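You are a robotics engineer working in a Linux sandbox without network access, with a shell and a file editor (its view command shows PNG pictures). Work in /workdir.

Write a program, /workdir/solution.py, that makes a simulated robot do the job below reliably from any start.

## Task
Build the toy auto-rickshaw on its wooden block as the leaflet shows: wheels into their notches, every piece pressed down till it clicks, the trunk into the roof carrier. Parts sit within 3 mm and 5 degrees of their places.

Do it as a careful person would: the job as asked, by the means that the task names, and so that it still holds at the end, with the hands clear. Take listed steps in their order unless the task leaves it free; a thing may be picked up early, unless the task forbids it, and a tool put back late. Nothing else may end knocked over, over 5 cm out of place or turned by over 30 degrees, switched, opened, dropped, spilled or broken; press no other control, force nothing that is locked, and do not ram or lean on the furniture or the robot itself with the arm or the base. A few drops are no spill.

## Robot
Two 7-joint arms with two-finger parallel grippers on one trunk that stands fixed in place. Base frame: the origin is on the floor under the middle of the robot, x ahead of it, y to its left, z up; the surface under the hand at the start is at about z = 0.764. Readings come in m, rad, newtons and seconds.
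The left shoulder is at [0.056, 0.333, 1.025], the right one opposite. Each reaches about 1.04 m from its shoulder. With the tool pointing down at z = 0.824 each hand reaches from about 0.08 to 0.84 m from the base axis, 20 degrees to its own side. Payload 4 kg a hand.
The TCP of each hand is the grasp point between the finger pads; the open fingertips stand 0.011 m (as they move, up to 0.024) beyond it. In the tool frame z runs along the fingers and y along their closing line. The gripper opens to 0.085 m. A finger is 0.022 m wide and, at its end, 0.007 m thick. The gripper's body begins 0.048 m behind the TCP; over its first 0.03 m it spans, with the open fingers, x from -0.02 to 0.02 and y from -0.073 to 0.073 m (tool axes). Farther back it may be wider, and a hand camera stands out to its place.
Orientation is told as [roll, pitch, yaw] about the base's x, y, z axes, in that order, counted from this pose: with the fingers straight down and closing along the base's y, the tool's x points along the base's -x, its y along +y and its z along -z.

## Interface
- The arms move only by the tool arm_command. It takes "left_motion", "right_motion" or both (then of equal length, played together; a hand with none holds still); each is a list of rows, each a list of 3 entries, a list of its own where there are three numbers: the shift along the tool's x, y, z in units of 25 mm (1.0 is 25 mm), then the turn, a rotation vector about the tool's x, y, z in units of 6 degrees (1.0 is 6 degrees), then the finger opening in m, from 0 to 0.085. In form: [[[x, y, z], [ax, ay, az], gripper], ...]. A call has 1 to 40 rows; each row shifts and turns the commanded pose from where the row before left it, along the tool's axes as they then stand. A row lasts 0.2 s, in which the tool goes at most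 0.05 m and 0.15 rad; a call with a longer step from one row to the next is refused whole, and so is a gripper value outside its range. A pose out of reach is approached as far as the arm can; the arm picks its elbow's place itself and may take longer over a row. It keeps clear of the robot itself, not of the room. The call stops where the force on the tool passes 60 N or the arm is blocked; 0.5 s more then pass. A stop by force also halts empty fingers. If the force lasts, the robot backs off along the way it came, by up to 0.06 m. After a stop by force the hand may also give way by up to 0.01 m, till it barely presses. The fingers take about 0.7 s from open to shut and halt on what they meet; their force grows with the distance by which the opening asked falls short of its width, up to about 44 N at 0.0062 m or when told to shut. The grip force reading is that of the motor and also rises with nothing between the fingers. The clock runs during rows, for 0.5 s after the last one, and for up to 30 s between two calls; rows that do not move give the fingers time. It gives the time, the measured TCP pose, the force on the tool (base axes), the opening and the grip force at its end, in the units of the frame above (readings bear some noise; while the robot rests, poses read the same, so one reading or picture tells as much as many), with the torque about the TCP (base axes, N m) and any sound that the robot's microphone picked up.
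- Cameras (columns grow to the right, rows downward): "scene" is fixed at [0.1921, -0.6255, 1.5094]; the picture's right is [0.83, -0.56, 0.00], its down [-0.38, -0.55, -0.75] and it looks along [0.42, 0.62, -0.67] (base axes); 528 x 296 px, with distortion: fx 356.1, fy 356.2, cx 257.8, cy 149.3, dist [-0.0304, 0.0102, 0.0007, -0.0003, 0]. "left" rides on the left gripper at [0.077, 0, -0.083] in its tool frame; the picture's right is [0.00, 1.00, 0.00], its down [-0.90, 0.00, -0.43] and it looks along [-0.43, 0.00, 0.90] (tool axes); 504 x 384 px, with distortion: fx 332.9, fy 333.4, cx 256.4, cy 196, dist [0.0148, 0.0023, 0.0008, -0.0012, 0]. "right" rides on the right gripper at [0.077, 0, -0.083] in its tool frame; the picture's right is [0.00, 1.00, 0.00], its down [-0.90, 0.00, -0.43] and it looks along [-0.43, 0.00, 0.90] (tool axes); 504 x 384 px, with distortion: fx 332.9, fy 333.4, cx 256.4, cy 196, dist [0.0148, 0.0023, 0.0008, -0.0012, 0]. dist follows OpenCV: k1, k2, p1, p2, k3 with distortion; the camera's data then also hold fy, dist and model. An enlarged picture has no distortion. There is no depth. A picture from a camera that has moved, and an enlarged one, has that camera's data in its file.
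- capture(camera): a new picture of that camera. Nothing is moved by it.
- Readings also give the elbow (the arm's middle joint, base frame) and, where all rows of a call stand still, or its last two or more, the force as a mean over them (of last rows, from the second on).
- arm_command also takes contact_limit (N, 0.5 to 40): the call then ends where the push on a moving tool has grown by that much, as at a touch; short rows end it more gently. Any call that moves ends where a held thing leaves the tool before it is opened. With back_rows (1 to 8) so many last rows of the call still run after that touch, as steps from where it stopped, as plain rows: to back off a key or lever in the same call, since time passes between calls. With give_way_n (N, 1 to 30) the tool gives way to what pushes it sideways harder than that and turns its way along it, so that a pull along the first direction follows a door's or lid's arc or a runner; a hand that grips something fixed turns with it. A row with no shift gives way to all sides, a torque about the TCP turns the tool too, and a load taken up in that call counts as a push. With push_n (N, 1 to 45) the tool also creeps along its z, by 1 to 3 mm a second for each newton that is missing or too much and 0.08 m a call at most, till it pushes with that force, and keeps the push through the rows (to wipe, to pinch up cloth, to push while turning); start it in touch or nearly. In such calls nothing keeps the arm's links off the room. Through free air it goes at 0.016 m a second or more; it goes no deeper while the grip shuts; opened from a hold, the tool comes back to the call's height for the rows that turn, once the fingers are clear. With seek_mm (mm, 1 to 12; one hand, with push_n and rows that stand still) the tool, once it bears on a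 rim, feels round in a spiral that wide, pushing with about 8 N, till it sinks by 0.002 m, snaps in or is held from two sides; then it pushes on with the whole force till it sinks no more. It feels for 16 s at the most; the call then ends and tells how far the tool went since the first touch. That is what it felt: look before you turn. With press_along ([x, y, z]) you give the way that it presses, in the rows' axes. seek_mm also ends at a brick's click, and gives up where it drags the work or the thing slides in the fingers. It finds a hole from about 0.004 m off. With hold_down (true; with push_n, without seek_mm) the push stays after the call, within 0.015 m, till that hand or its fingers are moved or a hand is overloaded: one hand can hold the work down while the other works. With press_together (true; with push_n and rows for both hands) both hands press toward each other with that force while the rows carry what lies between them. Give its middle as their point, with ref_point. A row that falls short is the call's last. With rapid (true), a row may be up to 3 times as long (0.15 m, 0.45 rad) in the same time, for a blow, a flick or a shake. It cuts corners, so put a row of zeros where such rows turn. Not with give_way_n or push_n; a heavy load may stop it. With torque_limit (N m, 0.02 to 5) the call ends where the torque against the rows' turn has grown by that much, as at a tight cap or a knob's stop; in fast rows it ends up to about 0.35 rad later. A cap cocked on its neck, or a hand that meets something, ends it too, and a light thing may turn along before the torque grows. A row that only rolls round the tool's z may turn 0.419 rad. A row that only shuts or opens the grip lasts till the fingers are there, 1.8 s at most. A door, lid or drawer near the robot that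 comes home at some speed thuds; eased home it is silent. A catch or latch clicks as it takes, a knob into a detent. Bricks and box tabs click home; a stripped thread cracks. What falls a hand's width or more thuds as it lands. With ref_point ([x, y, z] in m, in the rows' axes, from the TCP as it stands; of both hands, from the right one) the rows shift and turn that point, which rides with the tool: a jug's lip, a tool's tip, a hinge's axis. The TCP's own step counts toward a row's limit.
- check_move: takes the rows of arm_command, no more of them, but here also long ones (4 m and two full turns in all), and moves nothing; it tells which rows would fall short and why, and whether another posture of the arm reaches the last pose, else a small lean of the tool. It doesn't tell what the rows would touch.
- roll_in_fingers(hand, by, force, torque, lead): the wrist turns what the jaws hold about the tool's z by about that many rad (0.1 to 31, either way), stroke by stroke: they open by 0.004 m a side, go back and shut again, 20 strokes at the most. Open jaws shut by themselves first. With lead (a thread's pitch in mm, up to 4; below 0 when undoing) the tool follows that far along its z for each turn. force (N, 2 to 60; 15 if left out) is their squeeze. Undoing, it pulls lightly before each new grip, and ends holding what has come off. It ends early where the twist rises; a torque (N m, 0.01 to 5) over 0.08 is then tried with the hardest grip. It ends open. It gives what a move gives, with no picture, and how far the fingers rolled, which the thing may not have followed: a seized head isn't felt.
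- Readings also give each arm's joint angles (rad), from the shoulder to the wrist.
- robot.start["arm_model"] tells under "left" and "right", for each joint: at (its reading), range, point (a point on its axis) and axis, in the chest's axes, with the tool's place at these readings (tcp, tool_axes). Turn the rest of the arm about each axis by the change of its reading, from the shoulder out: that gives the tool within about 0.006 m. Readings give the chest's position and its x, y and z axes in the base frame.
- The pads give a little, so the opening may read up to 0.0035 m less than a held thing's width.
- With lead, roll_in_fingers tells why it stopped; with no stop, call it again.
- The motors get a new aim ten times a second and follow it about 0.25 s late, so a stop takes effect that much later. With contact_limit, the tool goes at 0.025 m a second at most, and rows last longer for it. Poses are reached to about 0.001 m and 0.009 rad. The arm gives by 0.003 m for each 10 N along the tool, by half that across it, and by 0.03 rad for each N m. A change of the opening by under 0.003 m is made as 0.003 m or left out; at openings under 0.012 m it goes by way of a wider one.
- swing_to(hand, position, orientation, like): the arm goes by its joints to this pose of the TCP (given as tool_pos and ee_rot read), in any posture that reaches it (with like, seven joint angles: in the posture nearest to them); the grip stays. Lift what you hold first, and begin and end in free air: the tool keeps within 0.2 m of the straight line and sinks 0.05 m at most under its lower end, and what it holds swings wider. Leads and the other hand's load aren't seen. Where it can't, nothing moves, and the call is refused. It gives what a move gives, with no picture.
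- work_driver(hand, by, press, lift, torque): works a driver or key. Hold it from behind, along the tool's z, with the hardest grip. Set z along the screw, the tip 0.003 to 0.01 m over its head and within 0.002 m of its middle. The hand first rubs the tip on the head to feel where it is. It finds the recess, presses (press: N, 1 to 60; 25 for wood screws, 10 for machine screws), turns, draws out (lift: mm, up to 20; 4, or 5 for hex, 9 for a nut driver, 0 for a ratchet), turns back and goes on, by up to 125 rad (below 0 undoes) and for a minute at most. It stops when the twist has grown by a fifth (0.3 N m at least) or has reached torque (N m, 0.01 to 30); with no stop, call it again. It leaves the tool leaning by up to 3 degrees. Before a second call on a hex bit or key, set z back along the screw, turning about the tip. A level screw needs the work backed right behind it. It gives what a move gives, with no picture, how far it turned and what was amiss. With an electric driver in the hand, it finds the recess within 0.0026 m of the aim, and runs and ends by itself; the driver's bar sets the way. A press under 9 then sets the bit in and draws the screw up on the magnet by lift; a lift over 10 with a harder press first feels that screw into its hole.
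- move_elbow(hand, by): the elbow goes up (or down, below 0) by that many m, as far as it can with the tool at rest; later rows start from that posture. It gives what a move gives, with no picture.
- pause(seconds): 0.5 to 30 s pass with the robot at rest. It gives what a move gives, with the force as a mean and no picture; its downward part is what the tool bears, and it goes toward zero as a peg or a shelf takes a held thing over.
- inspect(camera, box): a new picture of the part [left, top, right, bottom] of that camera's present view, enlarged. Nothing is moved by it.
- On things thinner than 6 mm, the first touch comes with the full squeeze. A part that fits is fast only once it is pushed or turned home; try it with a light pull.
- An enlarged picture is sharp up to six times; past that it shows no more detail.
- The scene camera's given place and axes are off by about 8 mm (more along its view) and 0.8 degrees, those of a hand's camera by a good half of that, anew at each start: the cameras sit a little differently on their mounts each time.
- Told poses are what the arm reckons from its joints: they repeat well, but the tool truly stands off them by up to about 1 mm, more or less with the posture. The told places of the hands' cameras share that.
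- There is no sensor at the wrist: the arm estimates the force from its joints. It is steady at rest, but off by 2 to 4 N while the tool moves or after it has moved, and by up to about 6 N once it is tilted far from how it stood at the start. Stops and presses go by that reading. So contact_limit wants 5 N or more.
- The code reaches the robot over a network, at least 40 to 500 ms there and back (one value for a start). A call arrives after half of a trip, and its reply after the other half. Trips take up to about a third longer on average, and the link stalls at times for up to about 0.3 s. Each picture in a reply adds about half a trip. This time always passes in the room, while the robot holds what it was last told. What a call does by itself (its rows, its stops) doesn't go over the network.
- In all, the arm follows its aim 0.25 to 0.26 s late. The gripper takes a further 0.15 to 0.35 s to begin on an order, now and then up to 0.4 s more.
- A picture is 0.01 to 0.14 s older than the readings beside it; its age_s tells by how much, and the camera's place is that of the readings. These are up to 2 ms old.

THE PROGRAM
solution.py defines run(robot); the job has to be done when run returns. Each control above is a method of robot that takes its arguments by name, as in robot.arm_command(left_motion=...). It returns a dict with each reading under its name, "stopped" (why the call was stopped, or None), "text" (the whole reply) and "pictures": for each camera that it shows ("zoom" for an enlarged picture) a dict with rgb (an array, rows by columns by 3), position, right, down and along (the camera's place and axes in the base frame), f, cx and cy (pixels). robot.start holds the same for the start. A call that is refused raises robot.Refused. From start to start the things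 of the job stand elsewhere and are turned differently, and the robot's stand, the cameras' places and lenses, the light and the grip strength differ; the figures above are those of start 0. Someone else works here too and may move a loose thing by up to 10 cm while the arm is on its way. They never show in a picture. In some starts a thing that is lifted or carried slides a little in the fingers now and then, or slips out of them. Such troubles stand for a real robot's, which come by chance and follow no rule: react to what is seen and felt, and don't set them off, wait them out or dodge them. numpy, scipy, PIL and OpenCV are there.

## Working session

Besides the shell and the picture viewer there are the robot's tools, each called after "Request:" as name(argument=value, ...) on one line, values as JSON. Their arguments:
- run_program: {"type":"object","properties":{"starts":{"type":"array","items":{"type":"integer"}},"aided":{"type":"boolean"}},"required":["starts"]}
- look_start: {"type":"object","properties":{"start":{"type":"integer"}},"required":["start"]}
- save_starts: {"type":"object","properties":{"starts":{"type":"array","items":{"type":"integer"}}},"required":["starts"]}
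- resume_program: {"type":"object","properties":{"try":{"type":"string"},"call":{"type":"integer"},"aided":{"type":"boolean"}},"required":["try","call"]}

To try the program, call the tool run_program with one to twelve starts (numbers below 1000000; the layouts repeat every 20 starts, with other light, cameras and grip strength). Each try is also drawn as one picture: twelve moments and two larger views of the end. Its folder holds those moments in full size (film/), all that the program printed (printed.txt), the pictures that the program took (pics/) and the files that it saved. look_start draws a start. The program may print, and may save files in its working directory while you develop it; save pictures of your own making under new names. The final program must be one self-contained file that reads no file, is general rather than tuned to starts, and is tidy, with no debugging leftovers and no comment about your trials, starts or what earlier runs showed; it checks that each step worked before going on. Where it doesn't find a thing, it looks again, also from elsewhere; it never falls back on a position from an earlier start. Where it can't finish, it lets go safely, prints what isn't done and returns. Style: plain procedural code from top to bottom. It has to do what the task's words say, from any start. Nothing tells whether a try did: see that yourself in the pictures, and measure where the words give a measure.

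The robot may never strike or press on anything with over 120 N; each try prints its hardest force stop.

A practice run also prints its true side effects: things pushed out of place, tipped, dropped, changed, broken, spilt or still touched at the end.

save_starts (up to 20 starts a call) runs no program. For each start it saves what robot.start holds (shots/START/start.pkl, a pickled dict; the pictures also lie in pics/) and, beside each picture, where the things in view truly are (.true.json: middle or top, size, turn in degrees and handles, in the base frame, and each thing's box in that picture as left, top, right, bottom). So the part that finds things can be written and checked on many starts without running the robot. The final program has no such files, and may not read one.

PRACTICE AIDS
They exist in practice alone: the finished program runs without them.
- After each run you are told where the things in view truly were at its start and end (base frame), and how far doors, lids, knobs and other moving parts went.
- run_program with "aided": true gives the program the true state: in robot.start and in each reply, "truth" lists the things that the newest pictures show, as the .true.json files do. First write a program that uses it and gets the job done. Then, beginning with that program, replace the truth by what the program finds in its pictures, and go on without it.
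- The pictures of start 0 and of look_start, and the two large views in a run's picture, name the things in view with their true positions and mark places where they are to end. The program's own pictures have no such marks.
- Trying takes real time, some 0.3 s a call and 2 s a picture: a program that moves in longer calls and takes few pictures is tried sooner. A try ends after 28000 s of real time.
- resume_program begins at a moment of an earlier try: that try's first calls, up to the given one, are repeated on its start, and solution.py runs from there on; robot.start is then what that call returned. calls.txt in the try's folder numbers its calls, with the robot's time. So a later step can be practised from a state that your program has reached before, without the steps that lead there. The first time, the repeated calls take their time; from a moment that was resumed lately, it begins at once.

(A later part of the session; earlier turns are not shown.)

Request:
run_program(starts=[164,222,227,229,231,232,233,234,235,237,238,239])

```text
start 164: the program did not end by itself; ended at 1002 s after 564 calls; force stops 0; side effects: rk trunk is still touched; picture: runs/027_start164/film.png
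truly, at the start (base frame, m): rear axle middle [0.685, -0.079, 0.797], turned -90.0 degrees; front wheel middle [0.624, -0.164, 0.797], turned 157.0 degrees; toy trunk middle [0.585, -0.52, 0.793], turned -90.0 degrees; toy floor middle [0.49, 0.13, 0.798], turned -90.0 degrees; front mudguard middle [0.708, 0.001, 0.794], turned 99.0 degrees; toy headlamp middle [0.605, 0.039, 0.789], turned -90.0 degrees; passenger seat middle [0.561, 0.312, 0.796], turned 81.0 degrees; driver seat middle [0.605, 0.15, 0.788], turned -90.0 degrees; toy handlebar middle [0.605, 0.095, 0.806], turned -90.0 degrees; front cowl middle [0.665, -0.425, 0.801], turned -90.0 degrees; toy windscreen middle [0.665, -0.375, 0.796], turned -90.0 degrees; rear shell middle [0.665, -0.509, 0.821], turned -90.0 degrees; grille door middle [0.71, 0.21, 0.817], turned -90.0 degrees; grille door middle [0.67, 0.21, 0.817], turned -90.0 degrees; toy canopy middle [0.49, -0.423, 0.792], turned -90.0 degrees; roof carrier middle [0.71, -0.245, 0.783], turned 20.0 degrees
truly, at the end (base frame, m): rear axle middle [0.54, -0.061, 0.8], turned -90.0 degrees; front wheel middle [0.541, -0.251, 0.8], turned -90.0 degrees; toy trunk middle [0.54, -0.081, 0.933], turned -90.0 degrees; toy floor middle [0.541, -0.111, 0.824], turned -90.0 degrees; front mudguard middle [0.541, -0.242, 0.82], turned -90.0 degrees; toy headlamp middle [0.541, -0.244, 0.85], turned -90.0 degrees; passenger seat middle [0.541, -0.068, 0.84], turned -90.0 degrees; driver seat middle [0.541, -0.153, 0.824], turned -90.0 degrees; toy handlebar middle [0.541, -0.176, 0.841], turned 90.0 degrees; front cowl middle [0.541, -0.192, 0.836], turned -89.0 degrees; toy windscreen middle [0.541, -0.192, 0.881], turned -90.0 degrees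; rear shell middle [0.541, -0.054, 0.856], turned -90.0 degrees; grille door middle [0.589, -0.138, 0.852], turned -90.0 degrees; grille door middle [0.493, -0.138, 0.852], turned -90.0 degrees; toy canopy middle [0.541, -0.113, 0.917], turned -90.0 degrees; roof carrier middle [0.541, -0.081, 0.92], turned -90.0 degrees

start 222: the program ran to its end; ended at 1246 s after 652 calls; force stops 0; side effects: none; picture: runs/027_start222/film.png
truly, at the start (base frame, m): rear axle middle [0.735, 0.121, 0.797], turned -90.0 degrees; front wheel middle [0.698, 0.184, 0.797], turned -22.0 degrees; toy trunk middle [0.635, -0.32, 0.793], turned -90.0 degrees; toy floor middle [0.54, 0.33, 0.798], turned -90.0 degrees; front mudguard middle [0.436, 0.014, 0.782], turned -83.0 degrees; toy headlamp middle [0.655, 0.239, 0.789], turned -90.0 degrees; passenger seat middle [0.655, 0.432, 0.804], turned -90.0 degrees; driver seat middle [0.655, 0.35, 0.788], turned -90.0 degrees; toy handlebar middle [0.655, 0.295, 0.806], turned -90.0 degrees; front cowl middle [0.715, -0.225, 0.801], turned -90.0 degrees; toy windscreen middle [0.715, -0.175, 0.796], turned -90.0 degrees; rear shell middle [0.715, -0.309, 0.821], turned -90.0 degrees; grille door middle [0.76, 0.41, 0.817], turned -90.0 degrees; grille door middle [0.72, 0.41, 0.817], turned -90.0 degrees; toy canopy middle [0.54, -0.223, 0.792], turned -90.0 degrees; roof carrier middle [0.763, -0.062, 0.783], turned 167.0 degrees
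truly, at the end (base frame, m): rear axle middle [0.592, 0.14, 0.8], turned -90.0 degrees; front wheel middle [0.591, -0.05, 0.8], turned -90.0 degrees; toy trunk middle [0.591, 0.12, 0.933], turned -90.0 degrees; toy floor middle [0.592, 0.09, 0.824], turned -90.0 degrees; front mudguard middle [0.591, -0.041, 0.82], turned -90.0 degrees; toy headlamp middle [0.591, -0.043, 0.85], turned -90.0 degrees; passenger seat middle [0.592, 0.133, 0.84], turned -90.0 degrees; driver seat middle [0.592, 0.048, 0.824], turned -90.0 degrees; toy handlebar middle [0.592, 0.025, 0.841], turned -90.0 degrees; front cowl middle [0.592, 0.009, 0.836], turned -90.0 degrees; toy windscreen middle [0.592, 0.009, 0.881], turned -90.0 degrees; rear shell middle [0.592, 0.147, 0.856], turned -90.0 degrees; grille door middle [0.64, 0.063, 0.852], turned 90.0 degrees; grille door middle [0.544, 0.063, 0.852], turned 90.0 degrees; toy canopy middle [0.591, 0.088, 0.917], turned -91.0 degrees; roof carrier middle [0.592, 0.12, 0.92], turned -91.0 degrees
The rickshaw is built.

start 227: the program ran to its end; ended at 1449 s after 657 calls; force stops 0; side effects: none; picture: runs/027_start227/film.png
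truly, at the start (base frame, m): rear axle middle [0.685, 0.021, 0.797], turned -90.0 degrees; front wheel middle [0.62, -0.049, 0.797], turned -131.0 degrees; toy trunk middle [0.585, -0.42, 0.793], turned -90.0 degrees; toy floor middle [0.49, 0.23, 0.798], turned -90.0 degrees; front mudguard middle [0.676, 0.094, 0.793], turned 34.0 degrees; toy headlamp middle [0.605, 0.139, 0.789], turned -90.0 degrees; passenger seat middle [0.605, 0.332, 0.804], turned -90.0 degrees; driver seat middle [0.765, 0.289, 0.78], turned 0.0 degrees; toy handlebar middle [0.605, 0.195, 0.806], turned -90.0 degrees; front cowl middle [0.665, -0.325, 0.801], turned -90.0 degrees; toy windscreen middle [0.665, -0.275, 0.796], turned -90.0 degrees; rear shell middle [0.665, -0.409, 0.821], turned -90.0 degrees; grille door middle [0.71, 0.31, 0.817], turned -90.0 degrees; grille door middle [0.67, 0.31, 0.817], turned -90.0 degrees; toy canopy middle [0.49, -0.323, 0.792], turned -90.0 degrees; roof carrier middle [0.665, -0.175, 0.783], turned -90.0 degrees
truly, at the end (base frame, m): rear axle middle [0.542, 0.041, 0.8], turned 90.0 degrees; front wheel middle [0.54, -0.149, 0.8], turned -91.0 degrees; toy trunk middle [0.542, 0.021, 0.933], turned 90.0 degrees; toy floor middle [0.542, -0.009, 0.824], turned -91.0 degrees; front mudguard middle [0.54, -0.14, 0.82], turned -90.0 degrees; toy headlamp middle [0.54, -0.143, 0.85], turned -91.0 degrees; passenger seat middle [0.542, 0.034, 0.84], turned -91.0 degrees; driver seat middle [0.541, -0.051, 0.824], turned -90.0 degrees; toy handlebar middle [0.541, -0.074, 0.841], turned 89.0 degrees; front cowl middle [0.541, -0.091, 0.836], turned -91.0 degrees; toy windscreen middle [0.541, -0.091, 0.881], turned -91.0 degrees; rear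 shell middle [0.542, 0.047, 0.856], turned -91.0 degrees; grille door middle [0.589, -0.037, 0.852], turned -90.0 degrees; grille door middle [0.493, -0.035, 0.852], turned -90.0 degrees; toy canopy middle [0.542, -0.012, 0.917], turned -90.0 degrees; roof carrier middle [0.542, 0.021, 0.92], turned -90.0 degrees
The rickshaw is built.

start 229: the program ran to its end; ended at 1239 s after 653 calls; force stops 0; side effects: none; picture: runs/027_start229/film.png
truly, at the start (base frame, m): rear axle middle [0.685, -0.029, 0.797], turned -90.0 degrees; front wheel middle [0.638, -0.119, 0.797], turned -12.0 degrees; toy trunk middle [0.531, -0.521, 0.782], turned 180.0 degrees; toy floor middle [0.49, 0.18, 0.798], turned -90.0 degrees; front mudguard middle [0.731, 0.082, 0.794], turned 114.0 degrees; toy headlamp middle [0.605, 0.089, 0.789], turned -90.0 degrees; passenger seat middle [0.605, 0.282, 0.804], turned -90.0 degrees; driver seat middle [0.769, 0.231, 0.778], turned -9.0 degrees; toy handlebar middle [0.605, 0.145, 0.806], turned -90.0 degrees; front cowl middle [0.665, -0.375, 0.801], turned -90.0 degrees; toy windscreen middle [0.665, -0.325, 0.796], turned -90.0 degrees; rear shell middle [0.665, -0.459, 0.821], turned -90.0 degrees; grille door middle [0.71, 0.26, 0.817], turned -90.0 degrees; grille door middle [0.67, 0.26, 0.817], turned -90.0 degrees; toy canopy middle [0.49, -0.373, 0.792], turned -90.0 degrees; roof carrier middle [0.734, -0.203, 0.782], turned 5.0 degrees
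truly, at the end (base frame, m): rear axle middle [0.542, -0.009, 0.8], turned 90.0 degrees; front wheel middle [0.541, -0.199, 0.8], turned 90.0 degrees; toy trunk middle [0.541, -0.029, 0.933], turned -90.0 degrees; toy floor middle [0.541, -0.059, 0.824], turned -90.0 degrees; front mudguard middle [0.541, -0.19, 0.82], turned -90.0 degrees; toy headlamp middle [0.541, -0.193, 0.85], turned -90.0 degrees; passenger seat middle [0.542, -0.016, 0.84], turned -90.0 degrees; driver seat middle [0.541, -0.101, 0.824], turned -90.0 degrees; toy handlebar middle [0.541, -0.124, 0.841], turned 90.0 degrees; front cowl middle [0.541, -0.141, 0.836], turned -90.0 degrees; toy windscreen middle [0.541, -0.141, 0.881], turned -90.0 degrees; rear shell middle [0.542, -0.003, 0.856], turned -90.0 degrees; grille door middle [0.589, -0.086, 0.852], turned -90.0 degrees; grille door middle [0.493, -0.086, 0.852], turned -91.0 degrees; toy canopy middle [0.542, -0.062, 0.917], turned -90.0 degrees; roof carrier middle [0.542, -0.029, 0.92], turned -89.0 degrees
The rickshaw is built.

start 231: the program ran to its end; ended at 1274 s after 652 calls; force stops 0; side effects: none; picture: runs/027_start231/film.png
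truly, at the start (base frame, m): rear axle middle [0.716, 0.092, 0.793], turned -84.0 degrees; front wheel middle [0.626, -0.055, 0.797], turned 134.0 degrees; toy trunk middle [0.585, -0.328, 0.793], turned 78.0 degrees; toy floor middle [0.49, 0.23, 0.798], turned -90.0 degrees; front mudguard middle [0.414, -0.059, 0.786], turned -38.0 degrees; toy headlamp middle [0.605, 0.139, 0.789], turned -90.0 degrees; passenger seat middle [0.768, 0.394, 0.789], turned 23.0 degrees; driver seat middle [0.604, 0.329, 0.788], turned -1.0 degrees; toy handlebar middle [0.605, 0.195, 0.806], turned -90.0 degrees; front cowl middle [0.775, -0.342, 0.776], turned 1.0 degrees; toy windscreen middle [0.665, -0.275, 0.796], turned -90.0 degrees; rear shell middle [0.665, -0.409, 0.821], turned -90.0 degrees; grille door middle [0.71, 0.31, 0.817], turned -90.0 degrees; grille door middle [0.67, 0.31, 0.817], turned -90.0 degrees; toy canopy middle [0.49, -0.323, 0.792], turned -90.0 degrees; roof carrier middle [0.731, -0.15, 0.782], turned -103.0 degrees
truly, at the end (base frame, m): rear axle middle [0.542, 0.039, 0.8], turned -90.0 degrees; front wheel middle [0.539, -0.151, 0.8], turned -91.0 degrees; toy trunk middle [0.542, 0.02, 0.933], turned 89.0 degrees; toy floor middle [0.541, -0.011, 0.824], turned -91.0 degrees; front mudguard middle [0.54, -0.142, 0.82], turned -91.0 degrees; toy headlamp middle [0.54, -0.144, 0.85], turned -91.0 degrees; passenger seat middle [0.542, 0.032, 0.84], turned -91.0 degrees; driver seat middle [0.541, -0.053, 0.824], turned -91.0 degrees; toy handlebar middle [0.541, -0.076, 0.841], turned 89.0 degrees; front cowl middle [0.54, -0.092, 0.836], turned -91.0 degrees; toy windscreen middle [0.54, -0.092, 0.881], turned -91.0 degrees; rear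 shell middle [0.542, 0.046, 0.856], turned -91.0 degrees; grille door middle [0.589, -0.038, 0.852], turned 89.0 degrees; grille door middle [0.493, -0.037, 0.852], turned -91.0 degrees; toy canopy middle [0.541, -0.013, 0.917], turned -91.0 degrees; roof carrier middle [0.542, 0.019, 0.92], turned -91.0 degrees
The rickshaw is built.

start 232: the program ran to its end; ended at 1232 s after 649 calls; force stops 0; side effects: none; picture: runs/027_start232/film.png
truly, at the start (base frame, m): rear axle middle [0.635, 0.071, 0.797], turned -90.0 degrees; front wheel middle [0.691, -0.028, 0.797], turned 4.0 degrees; toy trunk middle [0.535, -0.37, 0.793], turned -90.0 degrees; toy floor middle [0.44, 0.28, 0.798], turned -90.0 degrees; front mudguard middle [0.677, 0.142, 0.791], turned -170.0 degrees; toy headlamp middle [0.555, 0.189, 0.789], turned -90.0 degrees; passenger seat middle [0.555, 0.382, 0.804], turned -90.0 degrees; driver seat middle [0.555, 0.3, 0.788], turned -90.0 degrees; toy handlebar middle [0.555, 0.245, 0.806], turned -90.0 degrees; front cowl middle [0.729, -0.287, 0.777], turned 0.0 degrees; toy windscreen middle [0.615, -0.225, 0.796], turned -90.0 degrees; rear shell middle [0.615, -0.359, 0.821], turned -90.0 degrees; grille door middle [0.66, 0.36, 0.817], turned -90.0 degrees; grille door middle [0.62, 0.36, 0.817], turned -90.0 degrees; toy canopy middle [0.44, -0.273, 0.792], turned -90.0 degrees; roof carrier middle [0.687, -0.139, 0.783], turned 50.0 degrees
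truly, at the end (base frame, m): rear axle middle [0.492, 0.09, 0.8], turned -90.0 degrees; front wheel middle [0.491, -0.1, 0.8], turned 90.0 degrees; toy trunk middle [0.491, 0.071, 0.934], turned -90.0 degrees; toy floor middle [0.491, 0.04, 0.824], turned -90.0 degrees; front mudguard middle [0.491, -0.091, 0.82], turned -90.0 degrees; toy headlamp middle [0.491, -0.093, 0.85], turned -89.0 degrees; passenger seat middle [0.491, 0.083, 0.84], turned -90.0 degrees; driver seat middle [0.491, -0.002, 0.824], turned -90.0 degrees; toy handlebar middle [0.491, -0.025, 0.841], turned -90.0 degrees; front cowl middle [0.491, -0.041, 0.836], turned -90.0 degrees; toy windscreen middle [0.491, -0.041, 0.881], turned 90.0 degrees; rear shell middle [0.491, 0.097, 0.856], turned -90.0 degrees; grille door middle [0.539, 0.013, 0.852], turned 90.0 degrees; grille door middle [0.443, 0.013, 0.852], turned 90.0 degrees; toy canopy middle [0.492, 0.038, 0.917], turned -90.0 degrees; roof carrier middle [0.492, 0.07, 0.92], turned 90.0 degrees
The rickshaw is built.

start 233: the program ran to its end; ended at 1100 s after 610 calls; force stops 0; side effects: none; picture: runs/027_start233/film.png
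truly, at the start (base frame, m): rear axle middle [0.735, 0.121, 0.797], turned -90.0 degrees; front wheel middle [0.679, 0.034, 0.797], turned -75.0 degrees; toy trunk middle [0.604, -0.375, 0.782], turned -173.0 degrees; toy floor middle [0.54, 0.33, 0.798], turned -90.0 degrees; front mudguard middle [0.735, 0.22, 0.794], turned -90.0 degrees; toy headlamp middle [0.655, 0.239, 0.789], turned -90.0 degrees; passenger seat middle [0.655, 0.432, 0.804], turned -90.0 degrees; driver seat middle [0.655, 0.35, 0.788], turned -90.0 degrees; toy handlebar middle [0.655, 0.295, 0.806], turned -90.0 degrees; front cowl middle [0.715, -0.225, 0.801], turned -90.0 degrees; toy windscreen middle [0.715, -0.175, 0.796], turned -90.0 degrees; rear shell middle [0.715, -0.309, 0.821], turned -90.0 degrees; grille door middle [0.76, 0.41, 0.817], turned -90.0 degrees; grille door middle [0.72, 0.41, 0.817], turned -90.0 degrees; toy canopy middle [0.54, -0.223, 0.792], turned -90.0 degrees; roof carrier middle [0.715, -0.075, 0.783], turned -90.0 degrees
truly, at the end (base frame, m): rear axle middle [0.592, 0.141, 0.8], turned -90.0 degrees; front wheel middle [0.591, -0.05, 0.8], turned -90.0 degrees; toy trunk middle [0.592, 0.121, 0.934], turned -90.0 degrees; toy floor middle [0.592, 0.091, 0.824], turned -90.0 degrees; front mudguard middle [0.591, -0.04, 0.82], turned -90.0 degrees; toy headlamp middle [0.591, -0.043, 0.85], turned -90.0 degrees; passenger seat middle [0.592, 0.134, 0.84], turned -91.0 degrees; driver seat middle [0.591, 0.049, 0.824], turned -90.0 degrees; toy handlebar middle [0.591, 0.026, 0.841], turned -90.0 degrees; front cowl middle [0.591, 0.009, 0.836], turned -90.0 degrees; toy windscreen middle [0.591, 0.009, 0.881], turned -90.0 degrees; rear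 shell middle [0.592, 0.147, 0.856], turned -90.0 degrees; grille door middle [0.64, 0.064, 0.852], turned 90.0 degrees; grille door middle [0.544, 0.064, 0.852], turned -90.0 degrees; toy canopy middle [0.592, 0.088, 0.917], turned -90.0 degrees; roof carrier middle [0.592, 0.121, 0.92], turned -91.0 degrees
The rickshaw is built.

start 234: the program ran to its end; ended at 1293 s after 636 calls; force stops 1, the hardest at 60 N; side effects: none; picture: runs/027_start234/film.png
truly, at the start (base frame, m): rear axle middle [0.735, 0.071, 0.797], turned -90.0 degrees; front wheel middle [0.485, -0.047, 0.797], turned -176.0 degrees; toy trunk middle [0.635, -0.37, 0.793], turned -90.0 degrees; toy floor middle [0.54, 0.28, 0.798], turned -90.0 degrees; front mudguard middle [0.735, 0.17, 0.794], turned -90.0 degrees; toy headlamp middle [0.655, 0.189, 0.789], turned -90.0 degrees; passenger seat middle [0.655, 0.382, 0.804], turned -90.0 degrees; driver seat middle [0.656, 0.445, 0.78], turned 88.0 degrees; toy handlebar middle [0.655, 0.245, 0.806], turned -90.0 degrees; front cowl middle [0.715, -0.275, 0.801], turned -90.0 degrees; toy windscreen middle [0.715, -0.225, 0.796], turned -90.0 degrees; rear shell middle [0.715, -0.359, 0.821], turned -90.0 degrees; grille door middle [0.76, 0.36, 0.817], turned -90.0 degrees; grille door middle [0.72, 0.36, 0.817], turned -90.0 degrees; toy canopy middle [0.54, -0.273, 0.792], turned -90.0 degrees; roof carrier middle [0.777, -0.108, 0.783], turned -35.0 degrees
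truly, at the end (base frame, m): rear axle middle [0.592, 0.09, 0.8], turned -90.0 degrees; front wheel middle [0.589, -0.1, 0.8], turned 89.0 degrees; toy trunk middle [0.592, 0.07, 0.933], turned -91.0 degrees; toy floor middle [0.592, 0.04, 0.824], turned -91.0 degrees; front mudguard middle [0.59, -0.091, 0.82], turned -91.0 degrees; toy headlamp middle [0.59, -0.093, 0.85], turned -90.0 degrees; passenger seat middle [0.593, 0.083, 0.84], turned -91.0 degrees; driver seat middle [0.591, -0.002, 0.824], turned -91.0 degrees; toy handlebar middle [0.591, -0.025, 0.841], turned 89.0 degrees; front cowl middle [0.59, -0.041, 0.836], turned -91.0 degrees; toy windscreen middle [0.59, -0.041, 0.881], turned -91.0 degrees; rear shell middle [0.593, 0.097, 0.856], turned -91.0 degrees; grille door middle [0.639, 0.013, 0.852], turned -91.0 degrees; grille door middle [0.543, 0.014, 0.852], turned -91.0 degrees; toy canopy middle [0.592, 0.038, 0.917], turned -91.0 degrees; roof carrier middle [0.592, 0.07, 0.92], turned -91.0 degrees
The rickshaw is built.

start 235: the program ran to its end; ended at 1264 s after 641 calls; force stops 0; side effects: none; picture: runs/027_start235/film.png
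truly, at the start (base frame, m): rear axle middle [0.685, -0.029, 0.797], turned -90.0 degrees; front wheel middle [0.637, -0.118, 0.797], turned 8.0 degrees; toy trunk middle [0.581, -0.32, 0.793], turned 89.0 degrees; toy floor middle [0.49, 0.18, 0.798], turned -90.0 degrees; front mudguard middle [0.434, 0.008, 0.789], turned 136.0 degrees; toy headlamp middle [0.605, 0.089, 0.789], turned -90.0 degrees; passenger seat middle [0.605, 0.282, 0.804], turned -90.0 degrees; driver seat middle [0.521, 0.342, 0.781], turned 72.0 degrees; toy handlebar middle [0.605, 0.145, 0.806], turned -90.0 degrees; front cowl middle [0.775, -0.361, 0.776], turned 0.0 degrees; toy windscreen middle [0.665, -0.325, 0.796], turned -90.0 degrees; rear shell middle [0.665, -0.459, 0.821], turned -90.0 degrees; grille door middle [0.71, 0.26, 0.817], turned -90.0 degrees; grille door middle [0.67, 0.26, 0.817], turned -90.0 degrees; toy canopy middle [0.49, -0.373, 0.792], turned -90.0 degrees; roof carrier middle [0.665, -0.225, 0.783], turned -90.0 degrees
truly, at the end (base frame, m): rear axle middle [0.541, -0.01, 0.8], turned -90.0 degrees; front wheel middle [0.541, -0.2, 0.8], turned 90.0 degrees; toy trunk middle [0.542, -0.031, 0.934], turned -90.0 degrees; toy floor middle [0.542, -0.06, 0.824], turned -90.0 degrees; front mudguard middle [0.541, -0.191, 0.82], turned -90.0 degrees; toy headlamp middle [0.541, -0.194, 0.85], turned -90.0 degrees; passenger seat middle [0.542, -0.017, 0.84], turned -90.0 degrees; driver seat middle [0.541, -0.102, 0.824], turned -90.0 degrees; toy handlebar middle [0.541, -0.125, 0.841], turned 90.0 degrees; front cowl middle [0.541, -0.142, 0.836], turned -91.0 degrees; toy windscreen middle [0.541, -0.142, 0.881], turned -90.0 degrees; rear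 shell middle [0.542, -0.004, 0.856], turned -90.0 degrees; grille door middle [0.59, -0.087, 0.852], turned -90.0 degrees; grille door middle [0.494, -0.087, 0.852], turned 89.0 degrees; toy canopy middle [0.542, -0.063, 0.917], turned -90.0 degrees; roof carrier middle [0.542, -0.03, 0.92], turned 90.0 degrees
The rickshaw is built.

start 237: the program ran to its end; ended at 1465 s after 746 calls; force stops 0; side effects: none; picture: runs/027_start237/film.png
truly, at the start (base frame, m): rear axle middle [0.735, -0.029, 0.797], turned -90.0 degrees; front wheel middle [0.489, -0.113, 0.797], turned 20.0 degrees; toy trunk middle [0.562, -0.516, 0.784], turned 2.0 degrees; toy floor middle [0.54, 0.18, 0.798], turned -90.0 degrees; front mudguard middle [0.735, 0.07, 0.794], turned -90.0 degrees; toy headlamp middle [0.655, 0.089, 0.789], turned -90.0 degrees; passenger seat middle [0.655, 0.282, 0.804], turned -90.0 degrees; driver seat middle [0.655, 0.2, 0.788], turned -90.0 degrees; toy handlebar middle [0.655, 0.145, 0.806], turned -90.0 degrees; front cowl middle [0.715, -0.375, 0.801], turned -90.0 degrees; toy windscreen middle [0.715, -0.325, 0.796], turned -90.0 degrees; rear shell middle [0.715, -0.459, 0.821], turned -90.0 degrees; grille door middle [0.76, 0.26, 0.817], turned -90.0 degrees; grille door middle [0.72, 0.26, 0.817], turned -90.0 degrees; toy canopy middle [0.54, -0.373, 0.792], turned -90.0 degrees; roof carrier middle [0.766, -0.184, 0.783], turned -60.0 degrees
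truly, at the end (base frame, m): rear axle middle [0.591, -0.009, 0.8], turned -90.0 degrees; front wheel middle [0.592, -0.199, 0.8], turned -90.0 degrees; toy trunk middle [0.59, -0.029, 0.933], turned -90.0 degrees; toy floor middle [0.59, -0.059, 0.824], turned -90.0 degrees; front mudguard middle [0.59, -0.19, 0.82], turned -90.0 degrees; toy headlamp middle [0.59, -0.193, 0.85], turned -90.0 degrees; passenger seat middle [0.59, -0.016, 0.84], turned -90.0 degrees; driver seat middle [0.59, -0.101, 0.824], turned 90.0 degrees; toy handlebar middle [0.59, -0.124, 0.841], turned -90.0 degrees; front cowl middle [0.59, -0.141, 0.836], turned -90.0 degrees; toy windscreen middle [0.59, -0.141, 0.881], turned -90.0 degrees; rear shell middle [0.59, -0.003, 0.856], turned -90.0 degrees; grille door middle [0.638, -0.086, 0.852], turned -90.0 degrees; grille door middle [0.542, -0.086, 0.852], turned -91.0 degrees; toy canopy middle [0.591, -0.062, 0.917], turned -90.0 degrees; roof carrier middle [0.591, -0.029, 0.92], turned -90.0 degrees
The rickshaw is built.

start 238: the program ran to its end; ended at 1051 s after 589 calls; force stops 0; side effects: none; picture: runs/027_start238/film.png
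truly, at the start (base frame, m): rear axle middle [0.685, 0.121, 0.797], turned -90.0 degrees; front wheel middle [0.463, 0.019, 0.797], turned 58.0 degrees; toy trunk middle [0.585, -0.32, 0.793], turned -90.0 degrees; toy floor middle [0.49, 0.33, 0.798], turned -90.0 degrees; front mudguard middle [0.741, 0.193, 0.791], turned -167.0 degrees; toy headlamp middle [0.605, 0.239, 0.789], turned -90.0 degrees; passenger seat middle [0.605, 0.432, 0.804], turned -90.0 degrees; driver seat middle [0.605, 0.35, 0.788], turned -90.0 degrees; toy handlebar middle [0.605, 0.295, 0.806], turned -90.0 degrees; front cowl middle [0.665, -0.225, 0.801], turned -90.0 degrees; toy windscreen middle [0.665, -0.175, 0.796], turned -90.0 degrees; rear shell middle [0.665, -0.309, 0.821], turned -90.0 degrees; grille door middle [0.71, 0.41, 0.817], turned -90.0 degrees; grille door middle [0.67, 0.41, 0.817], turned -90.0 degrees; toy canopy middle [0.49, -0.223, 0.792], turned -90.0 degrees; roof carrier middle [0.761, -0.14, 0.778], turned -90.0 degrees
truly, at the end (base frame, m): rear axle middle [0.542, 0.141, 0.8], turned -91.0 degrees; front wheel middle [0.54, -0.05, 0.8], turned -91.0 degrees; toy trunk middle [0.542, 0.12, 0.933], turned -91.0 degrees; toy floor middle [0.542, 0.09, 0.824], turned -91.0 degrees; front mudguard middle [0.54, -0.041, 0.82], turned -91.0 degrees; toy headlamp middle [0.54, -0.043, 0.85], turned -91.0 degrees; passenger seat middle [0.542, 0.133, 0.84], turned -91.0 degrees; driver seat middle [0.541, 0.048, 0.824], turned -91.0 degrees; toy handlebar middle [0.541, 0.025, 0.841], turned -91.0 degrees; front cowl middle [0.54, 0.009, 0.836], turned -91.0 degrees; toy windscreen middle [0.54, 0.009, 0.881], turned -91.0 degrees; rear shell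 middle [0.542, 0.147, 0.856], turned -91.0 degrees; grille door middle [0.589, 0.063, 0.852], turned 89.0 degrees; grille door middle [0.493, 0.064, 0.852], turned 89.0 degrees; toy canopy middle [0.542, 0.088, 0.917], turned -91.0 degrees; roof carrier middle [0.542, 0.12, 0.92], turned -90.0 degrees
The rickshaw is built.

start 239: the program ran to its end; ended at 1230 s after 649 calls; force stops 0; side effects: none; picture: runs/027_start239/film.png
truly, at the start (base frame, m): rear axle middle [0.685, 0.121, 0.797], turned -90.0 degrees; front wheel middle [0.738, 0.01, 0.797], turned -38.0 degrees; toy trunk middle [0.585, -0.32, 0.793], turned -90.0 degrees; toy floor middle [0.49, 0.33, 0.798], turned -90.0 degrees; front mudguard middle [0.685, 0.22, 0.794], turned -90.0 degrees; toy headlamp middle [0.605, 0.239, 0.789], turned -90.0 degrees; passenger seat middle [0.605, 0.432, 0.804], turned -90.0 degrees; driver seat middle [0.517, 0.5, 0.778], turned 81.0 degrees; toy handlebar middle [0.605, 0.295, 0.806], turned -90.0 degrees; front cowl middle [0.767, -0.216, 0.778], turned 0.0 degrees; toy windscreen middle [0.665, -0.175, 0.796], turned -90.0 degrees; rear shell middle [0.665, -0.309, 0.821], turned -90.0 degrees; grille door middle [0.71, 0.41, 0.817], turned -90.0 degrees; grille door middle [0.67, 0.41, 0.817], turned -90.0 degrees; toy canopy middle [0.49, -0.223, 0.792], turned -90.0 degrees; roof carrier middle [0.665, -0.075, 0.783], turned -90.0 degrees
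truly, at the end (base frame, m): rear axle middle [0.539, 0.141, 0.8], turned -90.0 degrees; front wheel middle [0.541, -0.05, 0.8], turned 90.0 degrees; toy trunk middle [0.54, 0.121, 0.933], turned -90.0 degrees; toy floor middle [0.54, 0.09, 0.824], turned -90.0 degrees; front mudguard middle [0.54, -0.041, 0.82], turned -90.0 degrees; toy headlamp middle [0.54, -0.043, 0.85], turned -90.0 degrees; passenger seat middle [0.54, 0.133, 0.84], turned -90.0 degrees; driver seat middle [0.54, 0.048, 0.824], turned -90.0 degrees; toy handlebar middle [0.54, 0.025, 0.841], turned -90.0 degrees; front cowl middle [0.54, 0.009, 0.836], turned -90.0 degrees; toy windscreen middle [0.54, 0.009, 0.881], turned -90.0 degrees; rear shell middle [0.54, 0.147, 0.856], turned -90.0 degrees; grille door middle [0.588, 0.063, 0.852], turned 90.0 degrees; grille door middle [0.492, 0.064, 0.852], turned 90.0 degrees; toy canopy middle [0.54, 0.088, 0.917], turned -90.0 degrees; roof carrier middle [0.54, 0.12, 0.92], turned -90.0 degrees
The rickshaw is built.
```

```bash
cd /workdir; ls -la runs/027_start164 | head -40; tail -12 runs/027_start164/log.txt | cut -c1-200; cat runs/027_start164/printed.txt | tail; tail -4 runs/027_start164/calls.txt | cut -c1-250; for d in runs/027_start*; do echo $d $(grep "==" $d/log.txt | sed 's/.*rss \([0-9]*\).*/\1/' | tr '\n' ' ') $(grep END $d/log.txt); done
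```

```text
total 14616
drwxr-xr-x   4 agent agent     4096 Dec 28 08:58 .
drwxr-xr-x 113 agent agent     4096 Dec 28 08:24 ..
-rw-r--r--   1 agent agent 12480235 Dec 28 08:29 base.pkl
-rw-r--r--   1 agent agent    12430 Jan  1  1970 calls.txt
-rw-r--r--   1 agent agent    59717 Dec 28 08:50 ck_canopy.pkl
-rw-r--r--   1 agent agent    48391 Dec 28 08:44 ck_cowl.pkl
-rw-r--r--   1 agent agent    32579 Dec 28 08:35 ck_driver_seat.pkl
-rw-r--r--   1 agent agent    26136 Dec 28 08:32 ck_floor.pkl
-rw-r--r--   1 agent agent    21836 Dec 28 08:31 ck_front_wheel.pkl
-rw-r--r--   1 agent agent    43620 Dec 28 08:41 ck_handlebar.pkl
-rw-r--r--   1 agent agent    39409 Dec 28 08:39 ck_headlamp.pkl
-rw-r--r--   1 agent agent    57377 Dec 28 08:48 ck_left_door.pkl
-rw-r--r--   1 agent agent    28305 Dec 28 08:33 ck_mudguard.pkl
-rw-r--r--   1 agent agent    34936 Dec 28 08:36 ck_passenger_seat.pkl
-rw-r--r--   1 agent agent    17331 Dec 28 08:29 ck_rear_axle.pkl
-rw-r--r--   1 agent agent    46048 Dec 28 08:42 ck_rear_shell.pkl
-rw-r--r--   1 agent agent    55032 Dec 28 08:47 ck_right_door.pkl
-rw-r--r--   1 agent agent    64977 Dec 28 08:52 ck_roof_carrier.pkl
-rw-r--r--   1 agent agent    67332 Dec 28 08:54 ck_trunk.pkl
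-rw-r--r--   1 agent agent    52665 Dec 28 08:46 ck_windscreen.pkl
drwxr-xr-x   2 agent agent     4096 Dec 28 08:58 film
-rw-r--r--   1 agent agent  1550369 Jan  1  1970 film.png
-rw-r--r--   1 agent agent    17460 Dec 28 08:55 log.txt
drwxr-xr-x   2 agent agent    20480 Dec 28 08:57 pics
-rw-r--r--   1 agent agent        0 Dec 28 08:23 printed.txt
-rw-r--r--   1 agent agent   131356 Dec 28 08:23 solution.py
 961     !  heard: snap
 961   push_down {} at [-0.9, 0.2, 0.2] F [-4.8, -4.4, 20.5] w54.1 
 966  insert roof carrier -> True
 966 fit_piece roof carrier -> True
 966 == trunk call 542 rss 515 frame [541 -147 806]
 966  PLAN trunk <374.9 45.6 -24.9|-0.0 -0.0 -0.0> r w38 come50 go50 tilt 0>0 tip(-0 0 12) lean0 1s
 974   track v226 0.88 (-1.4 -1.6 0.1|-0.0 0.1 -0.0)
 981  pick_up trunk -> True
 986   check_grip v229 v230 0.86 (-0.2 0.2 -0.3|0.3 0.0 -0.2) | r227 0.60(-1.0 -0.3 -0.0) l228 0.68(-0.3 1.3 -0.0)
 991   check_grip v233 v234 0.87 (-0.1 -0.3 -0.1|-0.1 -0.0 0.3) | r231 0.54(0.0 0.1 -0.0) l232 0.71(-0.4 1.5 -0.1)
 999     ! stopped in row 10 (right hand): the force on the tool changed by as much as was asked; the commanded pose now lies on the row's li
 999   lower {contact_limit:5} at [-0.1, -0.6, 0.7] F [-0.1, -1.3, 1.4] w38.1 
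561 999.0 s inspect
562 999.1 s inspect
563 999.3 s inspect
564 1001.7 s inspect
runs/027_start164 470 470 470 470 470 470 470 470 470 484 484 484 497 497 515 515
runs/027_start222 473 473 473 473 473 473 473 473 473 489 493 493 496 496 496 496 1231 END fitted 16 calls 650 pics 263 real 2405
runs/027_start227 473 473 473 473 473 473 473 473 473 483 483 483 490 490 490 490 1437 END fitted 16 calls 655 pics 272 real 2551
runs/027_start229 473 473 473 473 473 473 473 473 473 481 486 486 499 509 509 509 1227 END fitted 16 calls 651 pics 265 real 2223
runs/027_start231 473 473 473 473 473 473 474 474 474 490 501 501 619 619 619 619 1262 END fitted 16 calls 650 pics 266 real 2277
runs/027_start232 473 473 473 473 473 473 473 473 473 485 487 487 609 609 609 609 1220 END fitted 16 calls 647 pics 260 real 2288
runs/027_start233 473 473 473 473 473 473 473 473 473 480 480 480 611 611 611 611 1089 END fitted 16 calls 608 pics 251 real 2136
runs/027_start234 473 473 473 473 473 473 473 473 473 481 481 495 500 500 500 500 1282 END fitted 16 calls 634 pics 251 real 2468
runs/027_start235 473 473 473 473 473 473 473 473 473 482 495 502 509 509 509 509 1255 END fitted 16 calls 639 pics 258 real 2345
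runs/027_start237 471 471 471 471 471 471 471 471 471 489 489 489 496 500 500 500 1450 END fitted 16 calls 744 pics 305 real 2690
runs/027_start238 473 473 473 473 473 473 473 473 473 480 484 484 603 603 603 603 1043 END fitted 16 calls 587 pics 241 real 2106
runs/027_start239 473 473 473 473 473 473 473 473 473 481 485 494 494 510 510 510 1217 END fitted 16 calls 647 pics 270 real 2294
```

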